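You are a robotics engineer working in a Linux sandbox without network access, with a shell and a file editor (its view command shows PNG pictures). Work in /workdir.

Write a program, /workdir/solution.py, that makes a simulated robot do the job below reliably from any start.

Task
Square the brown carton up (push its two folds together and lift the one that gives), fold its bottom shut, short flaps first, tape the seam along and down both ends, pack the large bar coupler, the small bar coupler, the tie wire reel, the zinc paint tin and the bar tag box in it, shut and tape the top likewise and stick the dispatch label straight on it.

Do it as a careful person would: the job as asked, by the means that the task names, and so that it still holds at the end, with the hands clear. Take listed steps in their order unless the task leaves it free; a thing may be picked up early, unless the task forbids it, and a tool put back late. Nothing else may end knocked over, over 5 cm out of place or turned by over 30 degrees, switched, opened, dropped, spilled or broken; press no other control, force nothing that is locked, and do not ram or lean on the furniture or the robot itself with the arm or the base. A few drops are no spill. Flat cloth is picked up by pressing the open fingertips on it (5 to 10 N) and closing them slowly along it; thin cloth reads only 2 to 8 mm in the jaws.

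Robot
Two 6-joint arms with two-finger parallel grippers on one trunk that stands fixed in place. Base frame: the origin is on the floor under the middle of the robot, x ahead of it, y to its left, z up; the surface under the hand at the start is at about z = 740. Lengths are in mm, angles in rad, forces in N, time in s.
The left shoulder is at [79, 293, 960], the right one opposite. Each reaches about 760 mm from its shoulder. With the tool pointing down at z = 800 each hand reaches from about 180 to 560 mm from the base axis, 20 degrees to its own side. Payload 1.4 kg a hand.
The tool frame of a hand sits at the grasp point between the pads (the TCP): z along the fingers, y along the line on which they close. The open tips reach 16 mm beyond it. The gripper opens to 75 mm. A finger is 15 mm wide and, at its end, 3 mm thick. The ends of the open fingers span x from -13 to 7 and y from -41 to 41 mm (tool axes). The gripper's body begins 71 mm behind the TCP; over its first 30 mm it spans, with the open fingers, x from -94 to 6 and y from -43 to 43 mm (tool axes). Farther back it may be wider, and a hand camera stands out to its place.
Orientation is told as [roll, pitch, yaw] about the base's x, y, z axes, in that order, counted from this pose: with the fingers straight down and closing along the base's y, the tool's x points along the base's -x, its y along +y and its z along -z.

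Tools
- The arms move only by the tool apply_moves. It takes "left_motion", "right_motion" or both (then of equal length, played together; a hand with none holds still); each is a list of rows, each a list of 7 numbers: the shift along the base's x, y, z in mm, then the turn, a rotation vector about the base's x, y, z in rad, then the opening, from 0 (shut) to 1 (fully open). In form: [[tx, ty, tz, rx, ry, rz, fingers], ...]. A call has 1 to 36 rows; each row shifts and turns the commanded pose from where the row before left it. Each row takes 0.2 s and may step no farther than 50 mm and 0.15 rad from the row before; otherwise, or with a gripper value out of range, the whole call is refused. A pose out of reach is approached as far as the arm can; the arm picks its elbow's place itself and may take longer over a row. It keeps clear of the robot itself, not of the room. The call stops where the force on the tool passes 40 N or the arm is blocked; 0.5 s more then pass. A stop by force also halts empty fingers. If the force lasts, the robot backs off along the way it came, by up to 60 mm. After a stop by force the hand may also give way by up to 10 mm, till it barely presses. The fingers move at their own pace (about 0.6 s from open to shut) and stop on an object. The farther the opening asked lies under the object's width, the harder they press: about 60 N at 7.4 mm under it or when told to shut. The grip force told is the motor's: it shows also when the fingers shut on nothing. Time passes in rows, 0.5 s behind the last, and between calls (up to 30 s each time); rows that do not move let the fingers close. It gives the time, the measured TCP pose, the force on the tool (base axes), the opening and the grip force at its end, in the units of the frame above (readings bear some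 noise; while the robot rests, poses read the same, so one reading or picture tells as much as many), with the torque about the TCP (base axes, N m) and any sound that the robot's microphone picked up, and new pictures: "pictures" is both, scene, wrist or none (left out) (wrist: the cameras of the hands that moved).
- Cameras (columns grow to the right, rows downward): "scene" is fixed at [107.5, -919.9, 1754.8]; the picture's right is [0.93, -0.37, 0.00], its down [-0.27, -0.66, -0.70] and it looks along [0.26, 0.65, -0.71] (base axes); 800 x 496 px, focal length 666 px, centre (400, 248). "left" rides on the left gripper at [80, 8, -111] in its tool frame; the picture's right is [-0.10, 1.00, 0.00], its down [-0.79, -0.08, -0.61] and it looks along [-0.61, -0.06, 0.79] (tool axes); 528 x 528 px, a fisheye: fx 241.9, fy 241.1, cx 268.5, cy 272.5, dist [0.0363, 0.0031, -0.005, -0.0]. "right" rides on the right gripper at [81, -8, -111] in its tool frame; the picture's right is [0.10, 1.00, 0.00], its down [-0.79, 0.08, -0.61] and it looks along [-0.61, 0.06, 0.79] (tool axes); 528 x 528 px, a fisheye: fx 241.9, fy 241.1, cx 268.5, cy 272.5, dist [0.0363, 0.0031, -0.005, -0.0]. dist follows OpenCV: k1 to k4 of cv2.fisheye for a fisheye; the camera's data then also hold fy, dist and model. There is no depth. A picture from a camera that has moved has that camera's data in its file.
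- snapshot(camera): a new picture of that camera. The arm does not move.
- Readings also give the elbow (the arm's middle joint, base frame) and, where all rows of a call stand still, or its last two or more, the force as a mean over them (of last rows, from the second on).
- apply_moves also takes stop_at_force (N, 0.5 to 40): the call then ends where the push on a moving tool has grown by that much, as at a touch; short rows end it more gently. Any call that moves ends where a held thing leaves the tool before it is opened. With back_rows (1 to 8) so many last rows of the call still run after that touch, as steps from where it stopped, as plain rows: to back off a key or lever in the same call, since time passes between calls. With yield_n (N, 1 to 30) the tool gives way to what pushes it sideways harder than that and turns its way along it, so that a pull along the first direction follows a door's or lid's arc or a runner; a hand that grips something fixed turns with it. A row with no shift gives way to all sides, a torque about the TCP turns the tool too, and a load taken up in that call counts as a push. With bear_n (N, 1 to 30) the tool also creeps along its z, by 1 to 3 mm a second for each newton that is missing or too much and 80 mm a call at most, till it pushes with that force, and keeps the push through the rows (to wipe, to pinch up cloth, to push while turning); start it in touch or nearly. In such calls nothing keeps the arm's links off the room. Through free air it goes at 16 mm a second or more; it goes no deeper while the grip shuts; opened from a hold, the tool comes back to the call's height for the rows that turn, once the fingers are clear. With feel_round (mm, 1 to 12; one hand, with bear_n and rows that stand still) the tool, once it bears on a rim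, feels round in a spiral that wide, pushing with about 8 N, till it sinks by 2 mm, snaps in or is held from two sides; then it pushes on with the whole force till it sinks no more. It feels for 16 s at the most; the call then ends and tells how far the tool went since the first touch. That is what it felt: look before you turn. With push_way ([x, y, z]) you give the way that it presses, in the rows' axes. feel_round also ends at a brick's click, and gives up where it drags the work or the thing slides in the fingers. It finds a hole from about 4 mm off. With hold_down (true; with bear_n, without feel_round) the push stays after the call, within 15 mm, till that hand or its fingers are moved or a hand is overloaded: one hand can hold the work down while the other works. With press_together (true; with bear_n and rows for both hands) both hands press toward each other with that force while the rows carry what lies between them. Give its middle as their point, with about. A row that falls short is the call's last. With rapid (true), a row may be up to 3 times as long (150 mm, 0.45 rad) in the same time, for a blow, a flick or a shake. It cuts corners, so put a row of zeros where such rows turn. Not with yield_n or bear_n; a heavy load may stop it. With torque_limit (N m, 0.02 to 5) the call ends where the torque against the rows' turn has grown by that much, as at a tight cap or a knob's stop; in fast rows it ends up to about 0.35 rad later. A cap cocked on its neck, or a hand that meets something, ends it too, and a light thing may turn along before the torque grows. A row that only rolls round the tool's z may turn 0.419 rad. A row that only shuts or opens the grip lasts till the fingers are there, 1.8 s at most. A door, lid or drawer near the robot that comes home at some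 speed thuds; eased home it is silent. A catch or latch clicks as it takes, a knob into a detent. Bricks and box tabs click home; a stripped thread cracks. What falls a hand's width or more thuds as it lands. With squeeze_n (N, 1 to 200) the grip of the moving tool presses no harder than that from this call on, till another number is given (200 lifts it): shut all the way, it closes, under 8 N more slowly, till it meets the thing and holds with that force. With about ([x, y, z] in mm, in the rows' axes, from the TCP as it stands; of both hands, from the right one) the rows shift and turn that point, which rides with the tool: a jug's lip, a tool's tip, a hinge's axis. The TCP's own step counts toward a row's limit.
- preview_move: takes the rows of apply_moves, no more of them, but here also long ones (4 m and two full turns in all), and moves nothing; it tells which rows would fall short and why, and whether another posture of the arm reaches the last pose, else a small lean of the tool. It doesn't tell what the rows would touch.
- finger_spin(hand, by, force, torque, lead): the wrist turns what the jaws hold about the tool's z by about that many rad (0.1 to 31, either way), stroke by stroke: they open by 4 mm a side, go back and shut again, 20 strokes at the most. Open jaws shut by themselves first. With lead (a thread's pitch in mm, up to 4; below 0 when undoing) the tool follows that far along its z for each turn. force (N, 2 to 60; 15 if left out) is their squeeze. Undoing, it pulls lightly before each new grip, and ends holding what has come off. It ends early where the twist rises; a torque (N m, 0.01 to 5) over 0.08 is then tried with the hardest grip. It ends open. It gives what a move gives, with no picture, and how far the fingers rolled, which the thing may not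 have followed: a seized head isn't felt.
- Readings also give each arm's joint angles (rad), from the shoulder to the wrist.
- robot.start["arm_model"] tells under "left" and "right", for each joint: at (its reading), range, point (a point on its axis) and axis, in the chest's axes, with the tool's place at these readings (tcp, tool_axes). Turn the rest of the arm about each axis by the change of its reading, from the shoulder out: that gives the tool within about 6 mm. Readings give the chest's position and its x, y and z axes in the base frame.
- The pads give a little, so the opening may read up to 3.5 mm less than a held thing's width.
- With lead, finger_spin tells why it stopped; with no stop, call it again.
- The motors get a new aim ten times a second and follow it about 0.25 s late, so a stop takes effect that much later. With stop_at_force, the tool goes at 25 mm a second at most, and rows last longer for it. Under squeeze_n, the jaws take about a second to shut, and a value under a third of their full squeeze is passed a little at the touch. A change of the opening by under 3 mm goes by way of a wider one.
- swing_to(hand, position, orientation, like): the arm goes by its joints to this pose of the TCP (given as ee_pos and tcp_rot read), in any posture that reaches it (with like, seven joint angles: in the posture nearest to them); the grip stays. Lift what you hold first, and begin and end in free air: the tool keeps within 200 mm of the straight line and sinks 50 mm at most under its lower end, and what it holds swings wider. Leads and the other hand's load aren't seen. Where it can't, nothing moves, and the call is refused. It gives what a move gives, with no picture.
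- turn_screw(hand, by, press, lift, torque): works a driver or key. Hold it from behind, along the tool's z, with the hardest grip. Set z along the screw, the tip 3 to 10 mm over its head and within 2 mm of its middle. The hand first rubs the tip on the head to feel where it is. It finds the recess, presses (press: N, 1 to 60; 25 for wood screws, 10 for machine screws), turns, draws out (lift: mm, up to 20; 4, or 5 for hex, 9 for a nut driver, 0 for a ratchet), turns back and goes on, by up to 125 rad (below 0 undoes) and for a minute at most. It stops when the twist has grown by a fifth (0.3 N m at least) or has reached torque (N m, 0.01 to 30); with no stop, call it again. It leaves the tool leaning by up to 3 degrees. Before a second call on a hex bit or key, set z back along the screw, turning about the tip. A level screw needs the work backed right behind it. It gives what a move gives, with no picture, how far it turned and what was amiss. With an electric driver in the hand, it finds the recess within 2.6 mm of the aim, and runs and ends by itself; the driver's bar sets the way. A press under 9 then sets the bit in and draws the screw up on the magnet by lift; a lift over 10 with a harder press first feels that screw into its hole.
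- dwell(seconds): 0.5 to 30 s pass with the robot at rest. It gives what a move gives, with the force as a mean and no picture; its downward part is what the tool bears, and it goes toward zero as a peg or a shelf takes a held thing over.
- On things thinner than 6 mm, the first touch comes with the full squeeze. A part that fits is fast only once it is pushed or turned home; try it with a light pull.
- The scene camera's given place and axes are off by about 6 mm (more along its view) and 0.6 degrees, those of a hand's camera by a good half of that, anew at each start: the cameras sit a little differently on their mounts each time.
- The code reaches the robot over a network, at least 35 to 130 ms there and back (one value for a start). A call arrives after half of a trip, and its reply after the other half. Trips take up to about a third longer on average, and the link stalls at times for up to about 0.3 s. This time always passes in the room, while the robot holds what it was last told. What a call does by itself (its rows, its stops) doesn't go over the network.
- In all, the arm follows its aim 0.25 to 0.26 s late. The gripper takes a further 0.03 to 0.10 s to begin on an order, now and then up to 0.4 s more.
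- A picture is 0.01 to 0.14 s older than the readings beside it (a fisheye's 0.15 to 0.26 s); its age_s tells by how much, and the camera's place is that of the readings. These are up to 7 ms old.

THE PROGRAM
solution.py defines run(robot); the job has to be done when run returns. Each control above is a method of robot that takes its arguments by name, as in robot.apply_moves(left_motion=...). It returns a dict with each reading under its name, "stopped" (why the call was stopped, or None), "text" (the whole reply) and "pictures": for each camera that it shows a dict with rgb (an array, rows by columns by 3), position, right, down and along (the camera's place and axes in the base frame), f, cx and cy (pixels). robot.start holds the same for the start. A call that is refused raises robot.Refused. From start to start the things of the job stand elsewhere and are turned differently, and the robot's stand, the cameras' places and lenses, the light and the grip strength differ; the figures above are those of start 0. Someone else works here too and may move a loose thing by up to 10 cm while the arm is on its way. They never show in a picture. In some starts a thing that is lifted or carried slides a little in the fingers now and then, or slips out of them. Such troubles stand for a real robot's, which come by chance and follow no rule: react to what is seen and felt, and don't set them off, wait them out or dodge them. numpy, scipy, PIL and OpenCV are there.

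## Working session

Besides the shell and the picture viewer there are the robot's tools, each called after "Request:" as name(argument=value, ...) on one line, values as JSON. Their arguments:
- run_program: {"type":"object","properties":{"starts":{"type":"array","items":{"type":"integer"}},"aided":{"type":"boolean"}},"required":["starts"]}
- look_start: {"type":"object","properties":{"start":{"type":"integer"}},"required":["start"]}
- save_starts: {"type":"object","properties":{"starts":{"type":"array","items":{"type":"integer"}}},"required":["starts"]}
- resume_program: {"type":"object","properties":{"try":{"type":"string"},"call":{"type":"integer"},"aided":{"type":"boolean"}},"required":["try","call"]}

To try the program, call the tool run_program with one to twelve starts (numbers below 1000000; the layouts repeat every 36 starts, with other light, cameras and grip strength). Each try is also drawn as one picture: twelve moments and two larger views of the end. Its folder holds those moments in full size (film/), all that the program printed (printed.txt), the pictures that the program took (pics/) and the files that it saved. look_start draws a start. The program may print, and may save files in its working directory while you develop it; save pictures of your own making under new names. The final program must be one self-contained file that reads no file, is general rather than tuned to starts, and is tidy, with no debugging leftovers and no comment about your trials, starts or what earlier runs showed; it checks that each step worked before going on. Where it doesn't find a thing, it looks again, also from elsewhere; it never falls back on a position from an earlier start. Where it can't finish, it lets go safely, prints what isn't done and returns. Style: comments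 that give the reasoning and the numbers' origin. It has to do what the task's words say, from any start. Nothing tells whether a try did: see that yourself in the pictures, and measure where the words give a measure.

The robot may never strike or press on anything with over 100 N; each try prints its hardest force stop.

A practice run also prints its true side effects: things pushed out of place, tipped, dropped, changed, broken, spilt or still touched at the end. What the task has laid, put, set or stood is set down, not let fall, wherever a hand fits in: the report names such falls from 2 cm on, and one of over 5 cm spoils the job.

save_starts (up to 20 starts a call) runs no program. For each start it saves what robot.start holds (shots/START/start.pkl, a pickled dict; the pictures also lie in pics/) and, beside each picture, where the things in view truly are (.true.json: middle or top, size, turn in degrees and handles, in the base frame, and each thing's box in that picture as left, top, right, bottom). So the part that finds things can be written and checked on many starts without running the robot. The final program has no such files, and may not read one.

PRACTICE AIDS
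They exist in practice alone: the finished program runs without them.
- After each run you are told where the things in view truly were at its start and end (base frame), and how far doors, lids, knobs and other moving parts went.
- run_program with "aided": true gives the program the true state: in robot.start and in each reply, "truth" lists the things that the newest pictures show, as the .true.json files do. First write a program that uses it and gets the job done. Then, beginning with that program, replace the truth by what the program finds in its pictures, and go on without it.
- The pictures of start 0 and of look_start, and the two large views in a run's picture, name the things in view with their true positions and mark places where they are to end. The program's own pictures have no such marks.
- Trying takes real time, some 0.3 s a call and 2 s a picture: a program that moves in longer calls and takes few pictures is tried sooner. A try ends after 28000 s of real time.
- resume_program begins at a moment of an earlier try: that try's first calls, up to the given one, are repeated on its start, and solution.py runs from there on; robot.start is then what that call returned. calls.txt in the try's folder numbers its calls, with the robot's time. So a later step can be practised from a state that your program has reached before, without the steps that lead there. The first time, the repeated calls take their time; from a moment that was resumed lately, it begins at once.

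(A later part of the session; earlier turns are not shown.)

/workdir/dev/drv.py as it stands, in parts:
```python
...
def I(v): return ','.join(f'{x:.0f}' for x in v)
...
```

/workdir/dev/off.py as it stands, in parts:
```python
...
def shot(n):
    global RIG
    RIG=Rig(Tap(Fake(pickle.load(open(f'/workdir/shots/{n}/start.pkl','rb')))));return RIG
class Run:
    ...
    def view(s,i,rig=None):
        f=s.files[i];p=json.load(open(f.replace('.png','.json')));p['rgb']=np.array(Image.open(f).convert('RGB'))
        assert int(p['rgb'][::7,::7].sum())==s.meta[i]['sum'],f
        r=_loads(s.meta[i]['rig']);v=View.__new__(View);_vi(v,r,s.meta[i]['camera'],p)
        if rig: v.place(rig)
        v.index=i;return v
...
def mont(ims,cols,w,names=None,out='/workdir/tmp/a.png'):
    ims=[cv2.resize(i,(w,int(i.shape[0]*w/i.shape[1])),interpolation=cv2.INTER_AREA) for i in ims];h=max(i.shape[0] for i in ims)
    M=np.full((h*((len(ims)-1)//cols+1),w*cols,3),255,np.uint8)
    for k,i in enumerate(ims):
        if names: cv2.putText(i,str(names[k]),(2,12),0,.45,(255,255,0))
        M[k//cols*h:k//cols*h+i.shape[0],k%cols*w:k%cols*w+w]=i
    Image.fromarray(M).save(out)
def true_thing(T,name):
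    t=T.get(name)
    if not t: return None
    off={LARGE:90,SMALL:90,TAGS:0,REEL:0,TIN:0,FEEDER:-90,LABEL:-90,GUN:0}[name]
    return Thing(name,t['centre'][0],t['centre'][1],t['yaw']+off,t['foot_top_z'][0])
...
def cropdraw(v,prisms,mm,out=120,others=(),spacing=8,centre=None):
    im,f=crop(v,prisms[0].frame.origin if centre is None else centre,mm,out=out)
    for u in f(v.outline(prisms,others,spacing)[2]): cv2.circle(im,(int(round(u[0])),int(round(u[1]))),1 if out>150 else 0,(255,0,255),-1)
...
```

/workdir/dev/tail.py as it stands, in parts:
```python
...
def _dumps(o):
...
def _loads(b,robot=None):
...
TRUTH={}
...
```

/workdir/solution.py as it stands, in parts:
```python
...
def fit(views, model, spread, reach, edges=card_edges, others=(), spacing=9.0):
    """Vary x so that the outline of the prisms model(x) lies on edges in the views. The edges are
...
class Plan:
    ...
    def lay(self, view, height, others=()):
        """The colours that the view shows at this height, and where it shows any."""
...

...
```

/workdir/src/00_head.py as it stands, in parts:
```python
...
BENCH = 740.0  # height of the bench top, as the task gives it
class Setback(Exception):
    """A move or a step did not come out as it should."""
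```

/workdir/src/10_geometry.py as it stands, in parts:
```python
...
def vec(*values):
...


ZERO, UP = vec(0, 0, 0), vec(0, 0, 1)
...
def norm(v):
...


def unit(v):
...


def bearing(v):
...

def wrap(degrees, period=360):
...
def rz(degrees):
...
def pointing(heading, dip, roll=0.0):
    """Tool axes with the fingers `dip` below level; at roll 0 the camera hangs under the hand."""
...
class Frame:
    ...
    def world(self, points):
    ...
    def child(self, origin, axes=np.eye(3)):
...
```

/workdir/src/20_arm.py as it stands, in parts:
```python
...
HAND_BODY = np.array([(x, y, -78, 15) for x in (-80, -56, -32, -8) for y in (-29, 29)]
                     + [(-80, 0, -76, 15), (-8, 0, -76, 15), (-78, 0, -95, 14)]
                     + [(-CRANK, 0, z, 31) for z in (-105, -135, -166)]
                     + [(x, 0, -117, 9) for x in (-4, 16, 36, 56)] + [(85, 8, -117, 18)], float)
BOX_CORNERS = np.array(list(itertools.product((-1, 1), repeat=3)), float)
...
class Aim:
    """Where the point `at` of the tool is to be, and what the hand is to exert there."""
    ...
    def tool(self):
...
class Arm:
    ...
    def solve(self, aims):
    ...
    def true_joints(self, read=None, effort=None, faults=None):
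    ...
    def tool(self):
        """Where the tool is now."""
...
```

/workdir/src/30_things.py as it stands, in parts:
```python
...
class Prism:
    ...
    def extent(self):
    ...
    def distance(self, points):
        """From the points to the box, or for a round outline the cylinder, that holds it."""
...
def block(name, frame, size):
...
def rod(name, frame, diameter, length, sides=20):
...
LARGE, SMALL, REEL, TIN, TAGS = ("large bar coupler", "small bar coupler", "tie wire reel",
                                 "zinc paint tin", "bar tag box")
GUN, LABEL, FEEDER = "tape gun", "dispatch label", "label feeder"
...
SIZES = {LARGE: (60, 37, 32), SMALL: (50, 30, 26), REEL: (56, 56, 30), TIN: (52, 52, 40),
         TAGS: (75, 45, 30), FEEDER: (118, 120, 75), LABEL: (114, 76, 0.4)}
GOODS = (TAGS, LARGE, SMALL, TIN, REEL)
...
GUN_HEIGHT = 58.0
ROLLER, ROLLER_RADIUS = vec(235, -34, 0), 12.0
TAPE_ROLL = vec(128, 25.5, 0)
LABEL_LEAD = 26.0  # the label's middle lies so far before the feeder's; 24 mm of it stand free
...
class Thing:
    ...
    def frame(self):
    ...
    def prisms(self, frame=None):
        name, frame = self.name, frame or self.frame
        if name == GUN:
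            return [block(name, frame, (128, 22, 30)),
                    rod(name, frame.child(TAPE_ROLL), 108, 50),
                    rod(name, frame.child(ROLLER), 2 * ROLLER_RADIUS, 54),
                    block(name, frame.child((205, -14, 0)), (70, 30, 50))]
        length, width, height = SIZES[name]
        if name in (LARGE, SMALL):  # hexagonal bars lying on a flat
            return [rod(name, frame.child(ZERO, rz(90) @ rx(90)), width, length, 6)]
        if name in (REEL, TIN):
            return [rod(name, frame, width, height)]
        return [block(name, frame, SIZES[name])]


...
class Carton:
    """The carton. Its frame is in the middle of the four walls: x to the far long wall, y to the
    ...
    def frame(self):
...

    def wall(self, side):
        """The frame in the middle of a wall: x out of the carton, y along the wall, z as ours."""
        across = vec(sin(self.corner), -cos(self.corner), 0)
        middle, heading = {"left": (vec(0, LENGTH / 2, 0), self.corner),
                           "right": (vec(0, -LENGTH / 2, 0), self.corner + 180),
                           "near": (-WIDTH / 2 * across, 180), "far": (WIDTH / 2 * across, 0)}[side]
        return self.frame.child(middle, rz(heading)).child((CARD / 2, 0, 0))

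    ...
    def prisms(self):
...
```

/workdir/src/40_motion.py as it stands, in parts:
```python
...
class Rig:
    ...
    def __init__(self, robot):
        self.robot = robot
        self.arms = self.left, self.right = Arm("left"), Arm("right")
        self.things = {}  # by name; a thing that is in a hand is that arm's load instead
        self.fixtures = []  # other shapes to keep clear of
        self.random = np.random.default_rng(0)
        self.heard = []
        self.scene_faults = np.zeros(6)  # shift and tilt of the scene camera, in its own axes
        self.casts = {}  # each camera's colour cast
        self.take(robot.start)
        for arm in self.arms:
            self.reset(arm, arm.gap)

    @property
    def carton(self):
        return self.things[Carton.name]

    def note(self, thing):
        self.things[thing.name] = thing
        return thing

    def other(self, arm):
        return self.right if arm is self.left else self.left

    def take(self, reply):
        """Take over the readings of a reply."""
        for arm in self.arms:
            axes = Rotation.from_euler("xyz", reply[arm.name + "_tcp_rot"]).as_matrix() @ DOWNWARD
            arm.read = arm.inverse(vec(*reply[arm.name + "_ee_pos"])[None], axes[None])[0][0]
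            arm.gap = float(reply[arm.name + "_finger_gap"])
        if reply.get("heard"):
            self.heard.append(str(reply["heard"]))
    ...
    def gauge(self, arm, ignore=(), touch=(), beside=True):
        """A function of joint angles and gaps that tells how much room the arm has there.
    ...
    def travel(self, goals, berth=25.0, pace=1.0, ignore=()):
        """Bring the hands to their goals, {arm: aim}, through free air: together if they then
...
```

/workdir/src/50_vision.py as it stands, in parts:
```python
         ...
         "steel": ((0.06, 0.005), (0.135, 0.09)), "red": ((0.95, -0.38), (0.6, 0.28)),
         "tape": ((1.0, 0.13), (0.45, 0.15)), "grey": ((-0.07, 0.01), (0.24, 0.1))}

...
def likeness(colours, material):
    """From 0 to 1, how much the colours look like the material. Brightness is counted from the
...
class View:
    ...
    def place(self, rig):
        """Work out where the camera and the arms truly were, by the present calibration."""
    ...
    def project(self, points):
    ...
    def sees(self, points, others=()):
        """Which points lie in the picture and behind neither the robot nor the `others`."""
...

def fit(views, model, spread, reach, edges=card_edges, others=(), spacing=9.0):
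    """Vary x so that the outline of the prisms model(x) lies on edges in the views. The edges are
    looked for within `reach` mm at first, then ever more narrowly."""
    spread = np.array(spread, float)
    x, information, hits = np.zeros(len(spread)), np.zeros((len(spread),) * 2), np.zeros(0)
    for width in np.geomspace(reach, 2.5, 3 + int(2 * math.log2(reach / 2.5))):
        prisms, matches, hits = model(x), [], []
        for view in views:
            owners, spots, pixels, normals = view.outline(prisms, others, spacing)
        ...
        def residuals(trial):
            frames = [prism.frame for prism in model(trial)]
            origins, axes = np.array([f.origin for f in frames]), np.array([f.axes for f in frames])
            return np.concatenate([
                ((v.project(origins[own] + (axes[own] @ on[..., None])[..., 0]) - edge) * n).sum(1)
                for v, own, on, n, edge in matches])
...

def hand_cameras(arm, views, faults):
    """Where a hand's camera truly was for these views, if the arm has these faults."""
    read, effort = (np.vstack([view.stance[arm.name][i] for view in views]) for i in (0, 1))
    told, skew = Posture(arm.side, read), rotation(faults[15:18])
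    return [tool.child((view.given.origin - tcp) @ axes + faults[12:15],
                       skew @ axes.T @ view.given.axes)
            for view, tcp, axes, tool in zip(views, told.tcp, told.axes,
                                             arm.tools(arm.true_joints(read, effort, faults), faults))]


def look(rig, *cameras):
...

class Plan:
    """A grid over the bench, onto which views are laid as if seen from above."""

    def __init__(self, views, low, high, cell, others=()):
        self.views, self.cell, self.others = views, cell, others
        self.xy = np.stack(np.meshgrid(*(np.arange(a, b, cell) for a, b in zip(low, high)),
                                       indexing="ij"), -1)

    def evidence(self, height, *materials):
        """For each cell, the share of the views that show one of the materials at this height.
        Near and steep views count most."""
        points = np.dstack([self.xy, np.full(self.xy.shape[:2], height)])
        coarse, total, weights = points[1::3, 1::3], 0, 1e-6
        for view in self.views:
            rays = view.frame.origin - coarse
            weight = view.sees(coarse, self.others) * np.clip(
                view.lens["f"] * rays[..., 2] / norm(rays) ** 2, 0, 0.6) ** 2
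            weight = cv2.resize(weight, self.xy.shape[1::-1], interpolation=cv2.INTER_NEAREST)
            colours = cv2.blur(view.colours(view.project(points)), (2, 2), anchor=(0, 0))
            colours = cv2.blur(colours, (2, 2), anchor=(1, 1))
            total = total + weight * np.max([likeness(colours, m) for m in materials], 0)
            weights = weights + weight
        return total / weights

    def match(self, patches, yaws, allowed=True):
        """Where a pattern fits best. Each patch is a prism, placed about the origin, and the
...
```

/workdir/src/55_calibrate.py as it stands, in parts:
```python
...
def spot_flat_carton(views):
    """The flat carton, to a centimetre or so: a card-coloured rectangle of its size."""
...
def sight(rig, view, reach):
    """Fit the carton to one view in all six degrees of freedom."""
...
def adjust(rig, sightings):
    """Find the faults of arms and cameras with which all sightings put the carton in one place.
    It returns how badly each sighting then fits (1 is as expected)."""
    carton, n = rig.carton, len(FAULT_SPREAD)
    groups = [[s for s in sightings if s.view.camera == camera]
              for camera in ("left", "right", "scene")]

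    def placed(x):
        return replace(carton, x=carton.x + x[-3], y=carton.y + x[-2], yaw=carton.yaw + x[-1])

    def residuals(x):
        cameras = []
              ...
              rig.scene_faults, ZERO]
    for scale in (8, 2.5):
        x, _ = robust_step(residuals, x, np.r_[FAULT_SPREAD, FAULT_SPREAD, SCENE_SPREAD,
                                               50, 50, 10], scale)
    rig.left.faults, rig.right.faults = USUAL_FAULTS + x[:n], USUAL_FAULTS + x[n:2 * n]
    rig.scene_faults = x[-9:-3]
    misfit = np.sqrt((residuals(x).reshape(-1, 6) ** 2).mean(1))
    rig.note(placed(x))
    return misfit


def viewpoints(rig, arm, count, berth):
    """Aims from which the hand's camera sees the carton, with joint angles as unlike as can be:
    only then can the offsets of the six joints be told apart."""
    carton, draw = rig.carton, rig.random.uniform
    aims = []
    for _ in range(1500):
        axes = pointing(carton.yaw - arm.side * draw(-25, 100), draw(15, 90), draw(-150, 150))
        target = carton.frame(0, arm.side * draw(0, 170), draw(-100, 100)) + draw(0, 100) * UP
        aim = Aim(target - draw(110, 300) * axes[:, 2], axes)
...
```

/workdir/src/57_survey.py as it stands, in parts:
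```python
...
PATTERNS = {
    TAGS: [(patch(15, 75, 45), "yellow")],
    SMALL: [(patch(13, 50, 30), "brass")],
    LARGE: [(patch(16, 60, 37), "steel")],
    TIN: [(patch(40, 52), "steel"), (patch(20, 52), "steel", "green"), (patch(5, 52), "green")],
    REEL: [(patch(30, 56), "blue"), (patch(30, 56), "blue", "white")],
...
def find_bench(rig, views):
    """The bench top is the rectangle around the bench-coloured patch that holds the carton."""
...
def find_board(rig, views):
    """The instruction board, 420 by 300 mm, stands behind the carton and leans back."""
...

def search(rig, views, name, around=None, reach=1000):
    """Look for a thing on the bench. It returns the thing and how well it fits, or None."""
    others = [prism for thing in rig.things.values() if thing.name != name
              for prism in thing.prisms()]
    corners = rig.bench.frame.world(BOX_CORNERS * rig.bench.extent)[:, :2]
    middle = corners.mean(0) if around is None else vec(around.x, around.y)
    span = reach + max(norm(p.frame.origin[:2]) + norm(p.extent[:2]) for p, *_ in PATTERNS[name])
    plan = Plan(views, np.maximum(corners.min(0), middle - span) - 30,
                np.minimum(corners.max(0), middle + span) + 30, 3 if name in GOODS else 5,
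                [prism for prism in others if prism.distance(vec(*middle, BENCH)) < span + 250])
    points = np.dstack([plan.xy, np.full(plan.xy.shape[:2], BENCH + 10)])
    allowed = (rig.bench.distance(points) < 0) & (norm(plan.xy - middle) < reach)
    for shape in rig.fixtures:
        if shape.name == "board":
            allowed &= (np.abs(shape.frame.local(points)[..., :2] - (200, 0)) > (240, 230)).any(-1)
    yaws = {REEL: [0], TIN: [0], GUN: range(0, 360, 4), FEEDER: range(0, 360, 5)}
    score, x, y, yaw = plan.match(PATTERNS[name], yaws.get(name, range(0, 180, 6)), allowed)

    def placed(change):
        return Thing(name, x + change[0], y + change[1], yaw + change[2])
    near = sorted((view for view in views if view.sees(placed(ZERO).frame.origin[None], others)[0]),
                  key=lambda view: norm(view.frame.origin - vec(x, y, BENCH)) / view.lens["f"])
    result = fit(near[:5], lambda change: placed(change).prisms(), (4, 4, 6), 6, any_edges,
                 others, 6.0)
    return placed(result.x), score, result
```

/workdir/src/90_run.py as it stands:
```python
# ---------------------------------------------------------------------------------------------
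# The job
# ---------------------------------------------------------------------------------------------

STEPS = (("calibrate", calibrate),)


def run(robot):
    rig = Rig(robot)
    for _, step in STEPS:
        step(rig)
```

View /workdir/tmp/a.png

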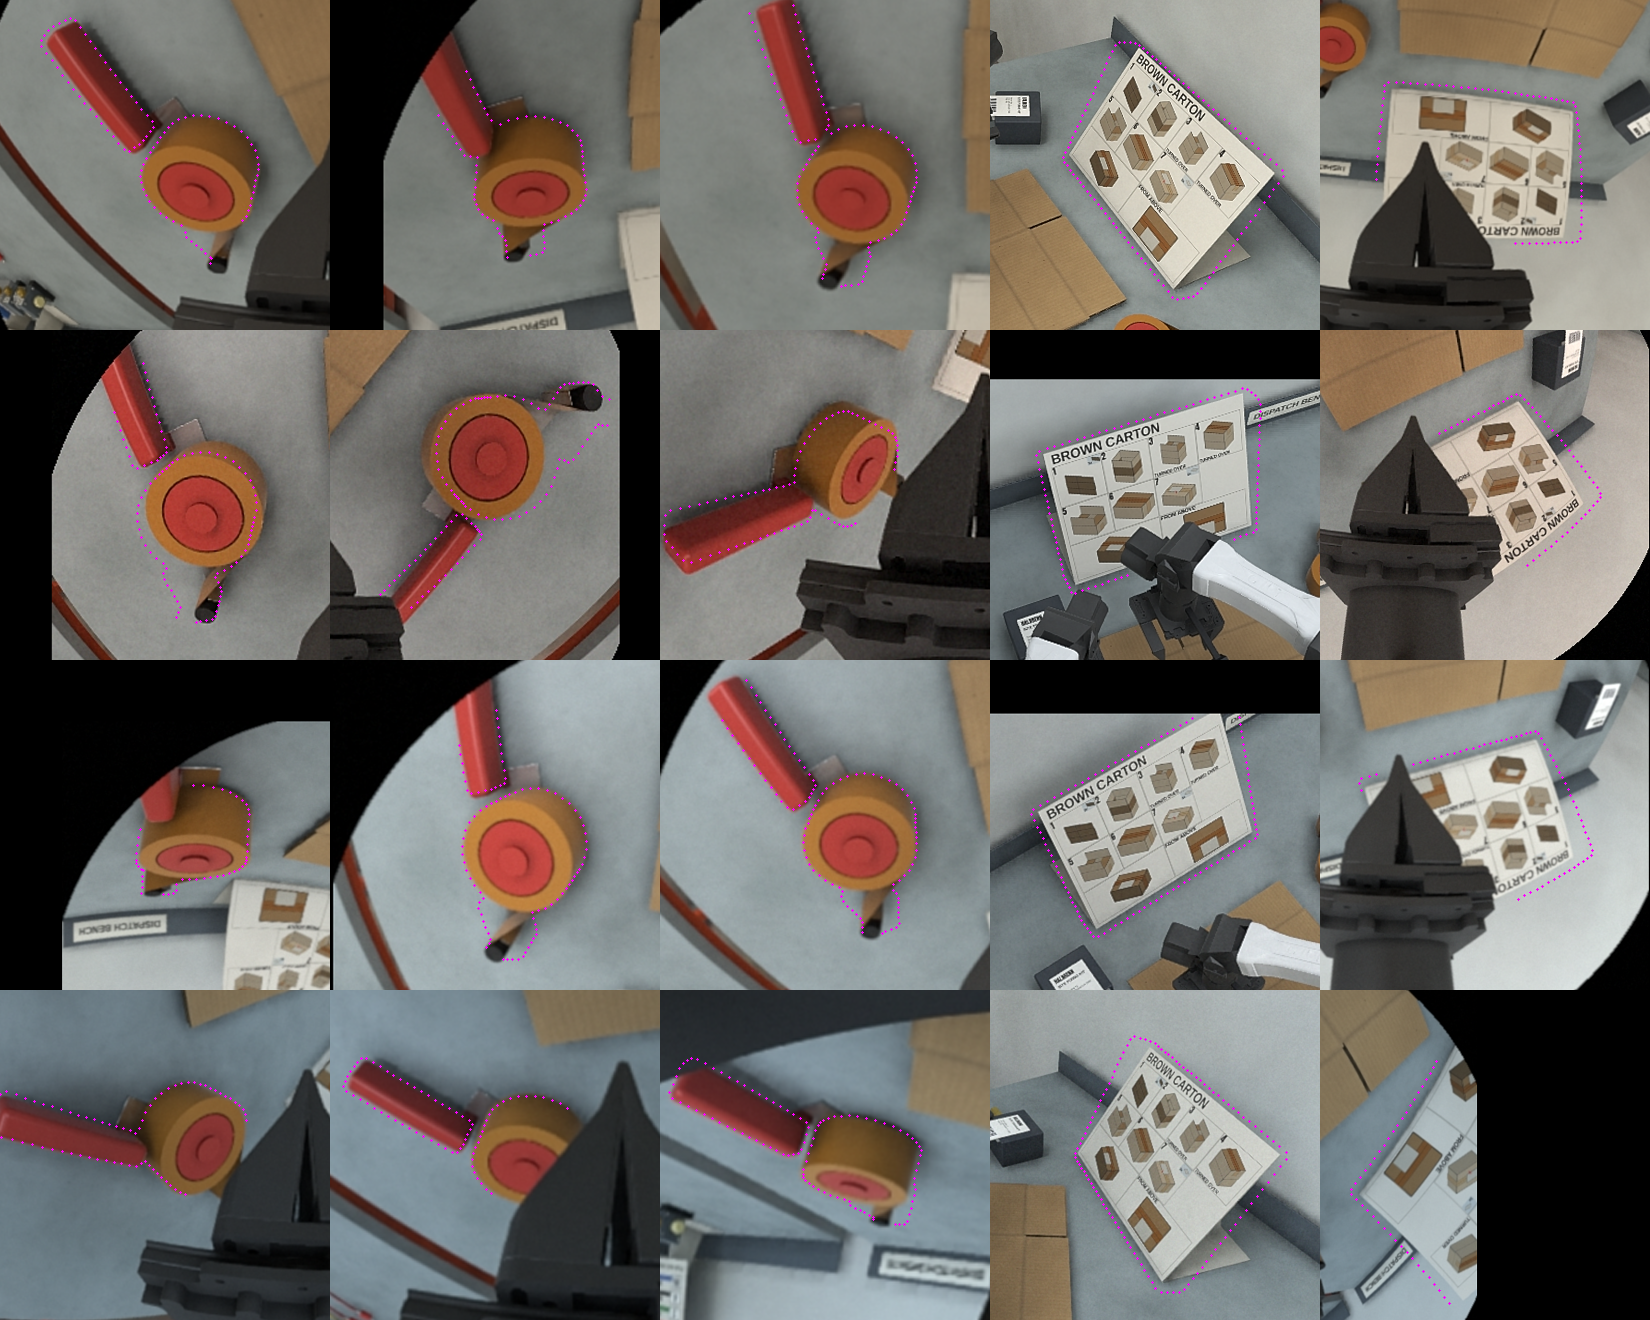

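```bash
cd /workdir; cat >> dev/off.py <<'E'
def load(name,step=1):
    r=Run(name);rig=_loads(r.log['cps'][step][2],shot(0).robot)
    if name.startswith('051'):
        rig.casts={}
        for m in r.meta: g=_loads(m['rig']);g.casts={};m['rig']=_dumps(g)
    return r,rig
E
cat > tmp/t3.py <<'E'
exec(open('/workdir/dev/off.py').read())
ims=[]
def cedges(c): return -gaussian_filter1d(np.clip(c[...,0],-.1,.9),1.6,axis=1,order=1)/.02+ .0*c[...,0]
def both(c): return np.maximum(cedges(c), gaussian_filter1d(c[...,2],1.6,axis=1,order=1)/.04*(np.roll(c[...,0],4,1)<.15))
for n,p0 in enumerate([(417,-556,11),(313,-604,8),(366,-600,9),(318,-498,10)]):
    r,rig=load(f'051_start{n}')
    vs=[r.view(i,rig) for i in range(len(r.meta))]
    def model(x):
        f=Frame(vec(p0[0]+x[0],p0[1]+x[1],769),rz(p0[2]+x[2]))
        return [block('',f.child((0,0,x[3])),(128+x[4],22+x[5],48+x[6])),rod('',f.child((128+x[7],25.5+x[8],x[9])),108+x[10],50+x[11],32),rod('',f.child((235+x[12],-34+x[13],x[14])),22+x[15],52+x[16])]
    p=model(np.zeros(17))[1].frame.origin
    g=sorted([v for v in vs if v.sees(p[None])[0]],key=lambda v:norm(p-v.frame.origin)/v.lens['f'])[:12]
    F=fit(g,model,[8]*17,12,both,spacing=4);print(F.x,F.support)
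    ims+=[cropdraw(v,model(F.x),160,450,centre=p,spacing=6) for v in g[1:4]]
mont(ims[:8],4,450)
E
python3 tmp/t3.py 2>&1 | grep -v -i warn
```

```text
[ 4.3 -2.4  1.9  3.6  0.   0.   0.  -2.  -0.8 -1.2  0.   0.  -8.2 -6.7 -0.6  0.   0. ] 0.7870069605568445
[  6.3 -11.3   1.6 -23.    0.    0.    0.   -6.9  14.3  -0.6   0.    0.  -10.8  16.8   2.2   0.    0. ] 0.7802044609665427
[  9.8 -14.4   3.  -19.5   0.    0.    0.   -4.7   9.   -1.2   0.    0.  -12.2   7.9   0.9   0.    0. ] 0.780235294117647
[  2.4  -1.   -0.4 -12.    0.    0.    0.   -3.8   1.7  -0.7   0.    0.   -7.1   2.4   0.3   0.    0. ] 0.7842592592592592
```

View /workdir/tmp/a.png

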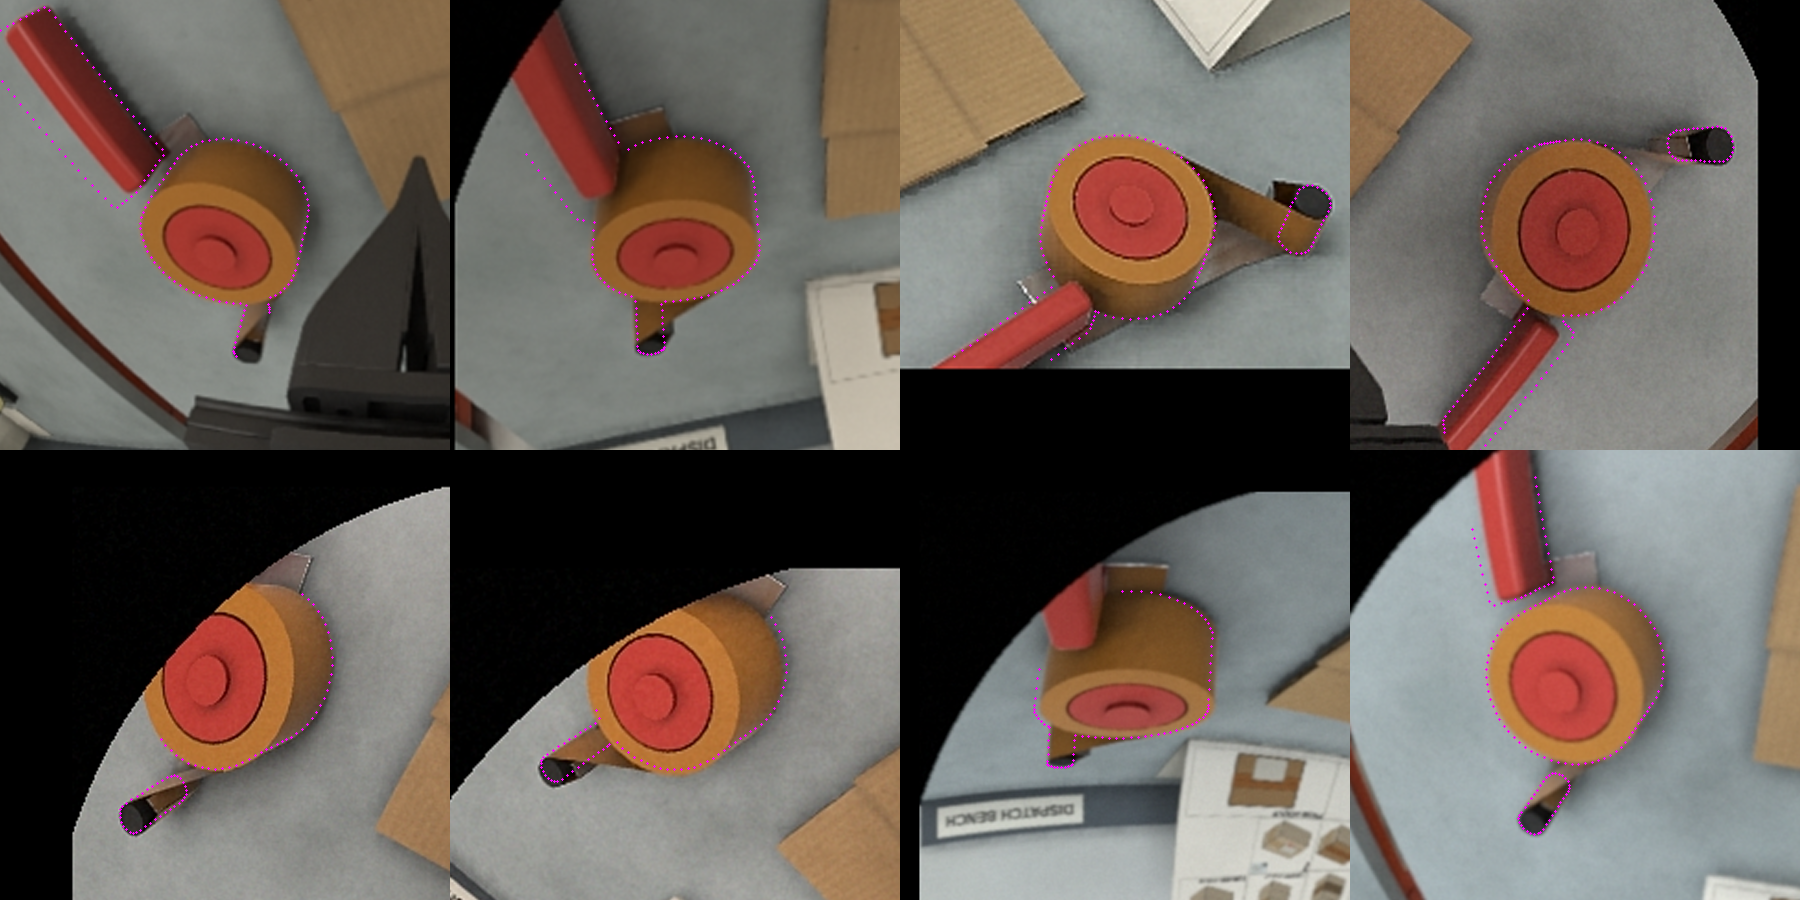

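```bash
cd /workdir; cat >> dev/off.py <<'E'
import inspect
_s=open('/workdir/src/50_vision.py').read();_s=_s[_s.index('def fit('):_s.index('def hand_cameras')]
exec(_s.replace('def fit(','def fit_size(').replace("np.array([f.axes for f in frames])","np.array([p.frame.axes*p.extent/o.extent for p,o in zip(model(trial),prisms)])"))
E
sed -i 's/F=fit(g/F=fit_size(g/; s/48+x\[6\]/40+x[6]/; s/235+x/230+x/; s/print(F.x,F.support)/print(F.x,F.support,norm(model(F.x)[1].frame.origin-model(F.x)[2].frame.origin))/; s/^mont.*/mont(ims[:12],6,300)/' tmp/t3.py; python3 tmp/t3.py 2>&1 | grep -v -i warn
```

```text
[  1.4   1.   -1.2  -1.4  -7.1   1.1 -15.9  -2.5   2.1  -0.2  -1.8  -0.4   0.3   7.9  -3.8  12.  -10.7] 0.8797709923664122 117.82254080438949
[ -1.1   3.1   1.6   1.7   1.1  -3.2 -12.   -3.2   0.8   1.5  -1.7  -1.5  -1.5   2.    8.4  -0.5 -10.9] 0.907920792079208 119.1807996737093
[  4.6  -1.5   0.9  -1.4  -2.4  -4.  -10.4  -4.7   1.6   0.4  -2.6  -1.   -3.3   2.    0.    0.2   1.3] 0.931219512195122 119.03115135905647
[  0.1  -1.2   0.1   0.2  -1.9  -2.5 -11.4  -2.7   0.3   0.8  -1.7  -1.4  -2.3   2.7   1.9   6.1  -4.8] 0.8776944704779757 117.31816402765105
```

View /workdir/tmp/a.png

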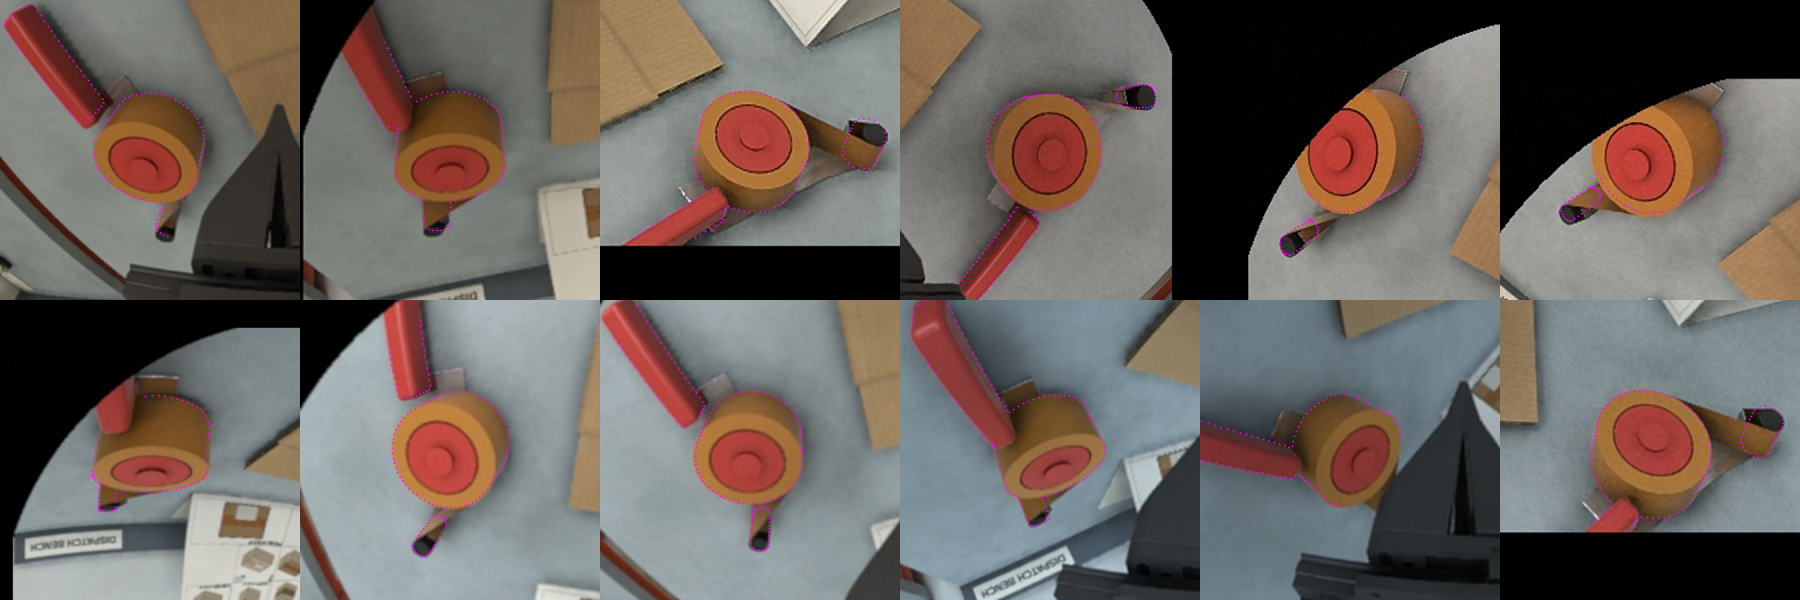

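```bash
cd /workdir; grep -n "^TIP" dev/drv.py; python3 - <<'E'
s=open('src/30_things.py').read()
s=s.replace("ROLLER, ROLLER_RADIUS = vec(235, -34, 0), 12.0\nTAPE_ROLL = vec(128, 25.5, 0)","ROLLER, ROLLER_RADIUS = vec(227.5, -32, 0), 12.0\nTAPE_ROLL = vec(125, 26.5, 0)")
s=s.replace('''(128, 22, 30)),
                    rod(name, frame.child(TAPE_ROLL), 108, 50),
                    rod(name, frame.child(ROLLER), 2 * ROLLER_RADIUS, 54),
                    block(name, frame.child((205, -14, 0)), (70, 30, 50))]''','''(127, 20, 28)),
                    rod(name, frame.child(TAPE_ROLL), 106, 49),
                    rod(name, frame.child(ROLLER), 2 * ROLLER_RADIUS, 52)]''')
s=s.replace('''    def wall(self, side):''','''    @property
    def ground(self):
        """The level frame on the bench under the carton's middle."""
        return Frame(vec(self.x, self.y, BENCH), rz(self.yaw))

    def changed(self, by):
        """The carton with x, y, yaw, corner and the four upper flaps changed by so much."""
        return replace(self, x=self.x + by[0], y=self.y + by[1], yaw=self.yaw + by[2],
                       corner=max(self.corner + by[3], 1), upper=tuple(self.upper + by[4:]))

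    def wall(self, side):''')
open('src/30_things.py','w').write(s)

s=open('src/40_motion.py').read()
s=s.replace('''        self.fixtures = []  # other shapes to keep clear of
''','''        self.fixtures = []  # other shapes to keep clear of
        self.bench = None  # a prism whose outline is the bench top's
''')
open('src/40_motion.py','w').write(s)

s=open('src/50_vision.py').read()
s=s.replace('''        for view in self.views:
            rays = view.frame.origin - coarse''','''        for view in nearest(self.views, coarse.mean((0, 1)), 12):
            rays = view.frame.origin - coarse''')
s=s.replace('''class Plan:''','''def nearest(views, point, count):
    """The views that show the place best."""
    return sorted(views, key=lambda view: (not view.sees(point[None])[0],
                                           norm(view.frame.origin - point) / view.lens["f"]))[:count]


class Plan:''')
open('src/50_vision.py','w').write(s)

s=open('src/55_calibrate.py').read()
s=s[:s.index('def viewpoints')]+'''def vantages(rig, arm, target, berth, aside=0):
    """Random aims, with their joint angles, from which the hand's camera sees the target. Given
    `aside`, they lie so far to the arm's own side of it, which keeps the two arms apart."""
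    draw, aims = rig.random.uniform, []
    for _ in range(1500):
        axes = pointing(-arm.side * draw(-50, 100), draw(15, 90), draw(-150, 150))
        near = target + vec(draw(-100, 100), arm.side * draw(aside - 110, 170), draw(0, 100))
        aim = Aim(near - draw(110, 300) * axes[:, 2], axes, arm.aim.gap if arm.load else 0)
        # The fingers hide what lies far to their side of the camera's view.
        sight_line = unit(aim.tool.local(target) - HAND_BODY[-1, :3])
        if (abs(sight_line[1]) < 0.5 and -0.3 < sight_line[0] < 0.15
                and (not aside or arm.side * (aim.point - target)[1] > aside)):
            aims.append(aim)
    q, spare = arm.solve(aims)
    good = np.flatnonzero(spare > 0.2)
    good = good[rig.gauge(arm, beside=not aside)(q[good], 0) > berth] if len(good) else good
    if not len(good):
        raise Setback(f"the {arm.name} camera cannot get a view")
    return [aims[i] for i in good], q[good]


def tour(rig, arm, count, berth):
    """Views of the carton with joint angles as unlike as can be: only then can the offsets of the
    six joints be told apart."""
    aims, q = vantages(rig, arm, rig.carton.frame.origin, berth, aside=110)
    here, weights = arm.true_joints()[0], vec(2, 2, 1.5, 1, 1.2, 0.5)
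    chosen, ordered = [], []
    for _ in range(count):
        chosen.append(norm((q[:, None] - np.vstack([here, *q[chosen]])) * weights).min(1).argmax())
    while chosen:  # always on to the nearest one
        chosen.sort(key=lambda i: -np.abs(q[i] - here).max())
        here = q[chosen[-1]]
        ordered.append(aims[chosen.pop()])
    return ordered


def calibrate(rig, views):
    """Calibrate on the flat carton. It adds to `views` those that it takes."""
    # Until the things are found, keep above the tallest of them everywhere, and away from the
    # instruction board, which stands a hand's width behind the carton.
    rig.fixtures = [block("things", Frame(BENCH * UP, np.eye(3)), (3e3, 3e3, 2 * SIZES[FEEDER][2]))]
    rig.things = {}
    carton = spot_flat_carton(views)
    if carton is None:
        rig.travel({arm: vantages(rig, arm, vec(400, 0, BENCH), 80, 110)[0][0] for arm in rig.arms})
        raise Setback("no flat carton is to be seen")
    rig.fixtures.append(block("board", rig.note(carton).ground.child((370, 0, 150)), (240, 520, 320)))
    sightings = []
    for count, berth, reach in ((4, 50, 45), (6, 20, 20)):  # the second round can go nearer
        new = []
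        for aims in zip(*[tour(rig, arm, count, berth) for arm in rig.arms]):
            rig.travel(dict(zip(rig.arms, aims)), berth)
            new += look(rig, "left", "right")
        new += look(rig, "scene")
        views += new
        sightings += filter(None, (sight(rig, view, reach) for view in new))
        good = [sighting.view for sighting in adjust(rig, sightings)]
        for arm in rig.arms:  # this fails, too, if someone has moved the carton meanwhile
            fits = [view in good for view in new if view.camera == arm.name]
            if np.mean(fits) < 0.6 or not any(view in good for view in new[-3:-1]):
                raise Setback("the views of the carton do not agree")
    for view in views:
        view.place(rig)
'''
s=s.replace('''    It returns how badly each sighting then fits (1 is as expected)."""
''','''    It returns the sightings that then fit within three times their expected scatter."""
    if not sightings:
        return []
''')
s=s.replace("    return misfit\n","    return list(itertools.compress(sum(groups, []), misfit < 3))\n")
open('src/55_calibrate.py','w').write(s)

s=open('src/57_survey.py').read()
s=s[:s.index('def search')]+'''def search(rig, views, name, middle, reach):
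    """The thing, if the views show it on the bench within `reach` of `middle`."""
    others = [prism for thing in rig.things.values() if thing.name != name
              for prism in thing.prisms()]
    corners, middle = rig.bench.frame.world(BOX_CORNERS * rig.bench.extent)[:, :2], middle[:2]
    span = reach + max(norm(p.frame.origin[:2]) + norm(p.extent[:2]) for p, *_ in PATTERNS[name])
    plan = Plan(views, np.maximum(corners.min(0), middle - span) - 30,
                np.minimum(corners.max(0), middle + span) + 30, 3 if name in GOODS else 5,
                [prism for prism in others if prism.distance(vec(*middle, BENCH)) < span + 150])
    points = np.dstack([plan.xy, np.full(plan.xy.shape[:2], BENCH + 10)])
    allowed = (rig.bench.distance(points) < 20) & (norm(plan.xy - middle) < reach)
    for board in rig.fixtures:  # its pictures are not the things
        allowed &= (np.abs(board.frame.local(points)[..., :2] - (200, 0)) > (240, 230)).any(-1)
    yaws = {REEL: [0], TIN: [0], GUN: range(0, 360, 4), FEEDER: range(0, 360, 5)}
    score, x, y, yaw = plan.match(PATTERNS[name], yaws.get(name, range(0, 180, 6)), allowed)

    def placed(change):
        return Thing(name, x + change[0], y + change[1], wrap(yaw + change[2]))
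    result = fit(nearest(views, vec(x, y, BENCH), 5), lambda change: placed(change).prisms(),
                 (5, 5, 6), *((10, card_edges) if name == GUN else (6, any_edges)), others, 6.0)
    print(f"  search {name} {score:.2f} {result.support:.2f} {result.count}", result.x)  # DEV
    return placed(result.x) if score > 0.25 and result.support > 0.55 else None


def look_afresh(rig, target):
    """Views of a place from somewhere else, by the hand on whose side of the carton it lies."""
    arm = rig.left if target[1] > rig.carton.y - 50 else rig.right
    aims, _ = vantages(rig, arm, target, 30)
    rig.travel({arm: max(aims[:4], key=lambda aim: -aim.axes[2, 2])})  # a steep one
    return look(rig, arm.name, "scene")


def locate(rig, name, views, middle=None, reach=140):
    """Find a thing where it was last seen or, as someone may move it by 100 mm, around there."""
    middle = rig.things[name].frame.origin if middle is None else middle
    for more in (0, 0, 100, 300, 600):
        thing = search(rig, views, name, middle, reach + more)
        if thing:
            return rig.note(thing)
        views = look_afresh(rig, middle)
    raise Setback(f"the {name} is not to be seen")


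class Shadowgraph:
    """Where a view shows card, on a screen that stands in the carton and faces the camera."""
    CELL, HALF = 7, 50

    def __init__(self, view, middle, others):
        ray = middle - view.frame.origin
        right = unit(np.cross(ray, UP))
        self.frame = Frame(view.frame.origin, np.c_[right, np.cross(unit(ray), right), unit(ray)])
        self.depth = norm(ray)
        rows, columns = np.mgrid[-self.HALF:self.HALF + 1, -self.HALF:self.HALF + 1] * self.CELL
        points = self.frame.world(np.dstack([columns, rows, np.full(rows.shape, self.depth)]))
        colours = view.colours(view.project(points))
        self.seen = view.sees(points, others)
        self.card = self.seen & (likeness(colours, "brown") > 0.3)

    def shadow(self, plates):
        local = self.frame.local(plates)
        cells = local[..., :2] / np.maximum(local[..., 2:], 20) * self.depth / self.CELL + self.HALF
        canvas = np.zeros(self.seen.shape, np.uint8)
        for outline in np.round(cells * 8).astype(np.int32):
            cv2.fillConvexPoly(canvas, outline, 1, shift=3)
        return self.seen & (canvas > 0)


def match_carton(rig, views, guess, hinges=(0,) * 5):
    """The carton like `guess` that the views show, and how well they show it (1 at best).
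    `hinges` says by how much its corner and its upper flaps may differ from the guess."""
    others = [prism for name, thing in rig.things.items() if name in (GUN, FEEDER)
              for prism in thing.prisms()]
    screens = [Shadowgraph(view, guess.frame.origin, others) for view in views]
    plate = np.array([(0, 1, 1), (0, -1, 1), (0, -1, -1), (0, 1, -1)])

    def shadows(carton):
        plates = np.array([prism.frame.world(plate * prism.extent) for prism in carton.prisms()])
        return [(screen.shadow(plates), screen.card) for screen in screens]

    def merit(change):
        return sum(2 * (shadow & card).sum() - shadow.sum()
                   for shadow, card in shadows(guess.changed(change))) - 8 * norm(change / spread) ** 2

    # Keep the best of many random changes and draw new ones around them, ever nearer.
    spread = vec(45, 45, 15, *hinges) + 1e-3
    best = [(merit(0 * spread), 0 * spread)]
    for width in np.geomspace(1, 0.08, 10):
        tries = [best[i % len(best)][1] + rig.random.normal(0, width * spread) for i in range(32)]
        best = sorted(best + [(merit(x), x) for x in tries], key=lambda pair: -pair[0])[:4]
    rough = guess.changed(best[0][1])
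    result = fit(views, lambda x: rough.changed(x).prisms(), spread / 5, 10, others=others)
    carton = rough.changed(result.x)
    both = either = 0
    for shadow, card in shadows(carton):
        near = cv2.dilate(shadow.astype(np.uint8), np.ones((13, 13))) > 0
        both, either = both + (shadow & card).sum(), either + (shadow | card & near).sum()
    print(f"  match {both / max(either, 200):.2f} {result.support:.2f} {result.count}", vec(carton.x, carton.y, carton.yaw, carton.corner, *carton.upper), result.x[:4])  # DEV
    return carton, min(both / max(either, 200), result.support)


def locate_carton(rig, views, hinges=(0,) * 5, *guesses):
    """Fit the carton to the views: as it is known, or as the best of the guesses."""
    for _ in range(4):
        carton, quality = max((match_carton(rig, views, guess, hinges)
                               for guess in guesses or [rig.carton]), key=lambda pair: pair[1])
        if quality > 0.7:
            return rig.note(carton)
        views = look_afresh(rig, rig.carton.frame.origin)
    raise Setback("the carton does not look as it should")


def survey(rig):
    """Calibrate, then find the bench and all that is on it."""
    views = look(rig, "scene", "left", "right")
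    calibrate(rig, views)
    rig.bench, rig.fixtures = find_bench(rig, views), find_board(rig, views)
    # The plainest things come first, so that their places are ruled out for the others.
    for name in (GUN, FEEDER, TAGS, REEL, TIN, SMALL, LARGE):
        side = vec(0, -380 if name == GUN else 420, 0)
        locate(rig, name, views, rig.carton.ground.origin + side, 300)
'''
open('src/57_survey.py','w').write(s)
s=open('src/50_vision.py').read()
s=s.replace('''"grey": ((-0.07, 0.01), (0.24, 0.1))}''','''"grey": ((-0.07, 0.01), (0.24, 0.1)),
         "brown": ((0.68, 0.07), (0.48, 0.14))}  # card in any shade, bare or taped''')
open('src/50_vision.py','w').write(s)
E
sed -i 's/("calibrate", calibrate)/("survey", survey)/' src/90_run.py
cat > dev/lay2.py <<'E'
# approximate full layouts from the start pictures (+truth where given)
exec(open('/workdir/dev/off.py').read())
old=pickle.load(open('/workdir/tmp/lay.pkl','rb'));L={};import contextlib
for n in range(36):
    TRUTH.clear();rig=shot(n);vs=look(rig,'scene','left','right');T={}
    for f in glob.glob(f'/workdir/shots/{n}/pics/*.true.json'):
        for t in json.load(open(f))['things']: T[t['name']]=t
    t=T['brown carton inside'];yaw=t['yaw']+90;c=vec(*t['top'])+rz(yaw)@vec(45,-85,0)
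    sp=spot_flat_carton(vs);rig.note(Carton(c[0],c[1],yaw));c0=rig.carton
    S=[s for s in(sight(rig,v,45) for v in vs) if s];adjust(rig,S);rig.note(c0)
    for v in vs: v.place(rig)
    rig.bench=find_bench(rig,vs);rig.fixtures=find_board(rig,vs);miss=[];err=[]
    with contextlib.redirect_stdout(io.StringIO()):
      for k in (GUN,FEEDER,TAGS,REEL,TIN,SMALL,LARGE):
        th=search(rig,vs,k,c+vec(0,-380 if k==GUN else 420,0),300);tt=true_thing(T,k)
        if th and tt and math.hypot(th.x-tt.x,th.y-tt.y)>25: err.append(k[:5])
        if tt or th: rig.note(tt or th)
        if not th: miss.append(k[:5]+('' if tt else '!'))
    b=rig.bench;g=rig.things.get(GUN);B=rig.fixtures[0] if rig.fixtures else None
    print(n,I([c0.x,c0.y,c0.yaw]),'spot',sp and I([sp.x-c0.x,sp.y-c0.y]),'edge',I(b.frame(-b.extent[0],0,0)[:1]),I(b.frame(0,b.extent[1],0)[1:2]),I([bearing(b.frame.axes[:,0])]),'board',B and I([*B.frame(-30,0,-150)[:2],bearing(B.frame.axes[:,0])]),'gun',g and I([g.x,g.y,g.yaw]),miss,err)
    L[n]=_dumps((rig.things,rig.bench,rig.fixtures))
pickle.dump(L,open('/workdir/tmp/lay2.pkl','wb'))
E
python3 dev/lay2.py
```

```text
116:TIP=np.array([-1,0,16.])
0 419,-208,5 spot -5,-8 edge 272 428 0 board 653,-201,2 gun 417,-553,10 [] []
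1 360,-230,0 spot 0,2 edge 162 377 1 board 444,-242,0 gun 313,-608,10 [] []
2 410,-230,0 spot -8,2 edge 224 380 0 board 674,-240,-3 gun 370,-599,10 [] []
3 360,-124,-32 spot 6,4 edge 180 489 2 board 629,-135,-14 gun 321,-500,10 [] []
4 460,-230,0 spot -4,8 edge 278 382 1 board 550,-230,0 gun 421,-601,10 [] []
5 410,-230,0 spot 10,8 edge 213 383 0 board 668,-240,-3 gun 366,-605,10 [] []
6 499,-155,23 spot -7,5 edge 322 481 1 board 580,-120,23 gun 471,-501,10 [] []
7 404,-277,-8 spot -8,1 edge 280 380 0 board 763,-314,1 gun 424,-602,9 [] []
8 184,-435,-53 spot -10,3 edge 136 -24 -45 board 308,-575,-47 gun None ['tape !', 'label', 'bar t', 'large'] []
9 462,-251,19 spot 6,-13 edge 326 376 1 board 548,-220,19 gun 473,-601,10 [] []
10 410,-180,0 spot -2,6 edge 226 430 0 board 506,-180,0 gun 376,-551,10 [] []
11 362,-119,1 spot -14,-1 edge 207 548 1 board 679,-83,-2 gun 375,-444,10 ['label!', 'tie w', 'zinc ', 'large'] []
12 461,-284,31 spot -11,2 edge 269 378 -1 board 530,-237,31 gun 410,-597,9 ['label!'] []
13 502,-107,-11 spot -10,5 edge 320 532 0 board 772,-92,-2 gun 474,-451,10 ['tie w'] []
14 371,-125,-2 spot 1,11 edge 220 533 0 board 457,-122,-2 gun 366,-451,10 [] []
15 484,-218,-5 spot -10,2 edge 328 438 0 board 579,-211,-5 gun 474,-547,10 [] []
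16 510,-230,0 spot 0,-10 edge 332 383 0 board 606,-236,0 gun 476,-604,10 [] ['tie w']
17 415,-123,0 spot -1,-9 edge 272 468 0 board 499,-129,0 gun 417,-508,10 ['tie w'] []
18 199,-382,-45 spot 11,4 edge 64 -63 -43 board 264,-452,-45 gun -87,-626,-34 ['label!', 'bar t', 'small'] []
19 465,-176,15 spot 3,-4 edge 284 490 1 board 561,-157,15 gun 430,-505,10 [] []
20 451,-108,31 spot -7,12 edge 272 532 0 board 526,-61,31 gun 417,-448,9 ['label!'] []
21 460,-230,0 spot 2,8 edge 274 381 1 board 550,-226,3 gun 421,-600,10 ['label!'] []
22 383,-212,-6 spot 1,14 edge 218 429 0 board 706,-152,-3 gun 367,-554,10 [] []
23 411,-188,-18 spot -9,14 edge 214 440 2 board 488,-208,-18 gun 363,-549,10 ['label'] []
24 477,-223,21 spot -3,-5 edge 312 444 0 board 754,-244,9 gun 462,-542,10 ['tie w', 'large'] []
25 435,-231,-18 spot -3,-3 edge 275 380 1 board 518,-257,-18 gun 424,-606,10 ['label!', 'tie w'] []
26 466,-262,29 spot -10,-2 edge 280 380 0 board 541,-210,29 gun 420,-600,10 [] []
27 510,-80,0 spot -6,-4 edge 320 532 0 board 768,-104,0 gun 468,-450,11 [] []
28 510,-230,0 spot -18,-10 edge 328 380 0 board 600,-230,0 gun 469,-601,10 ['tie w'] []
29 561,-289,22 spot -9,-17 edge 331 383 0 board 650,-264,22 gun 478,-601,10 [] []
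30 440,-278,-2 spot -8,-22 edge 280 380 0 board 532,-275,-2 gun 420,-601,9 [] []
31 534,-91,16 spot -6,-17 edge 263 529 4 board 621,-73,16 gun 424,-455,10 [] []
32 392,-138,32 spot -8,12 edge 216 476 0 board 457,-93,29 gun 364,-497,9 [] ['label']
33 337,-151,7 spot -13,-5 edge 225 479 1 board 430,-148,7 gun 374,-510,10 ['large'] []
34 460,-80,0 spot -10,2 edge 278 533 1 board 556,-80,0 gun 431,-454,10 ['label!'] []
35 458,-87,6 spot -8,9 edge 276 532 0 board 546,-71,6 gun 427,-449,10 [] []
```

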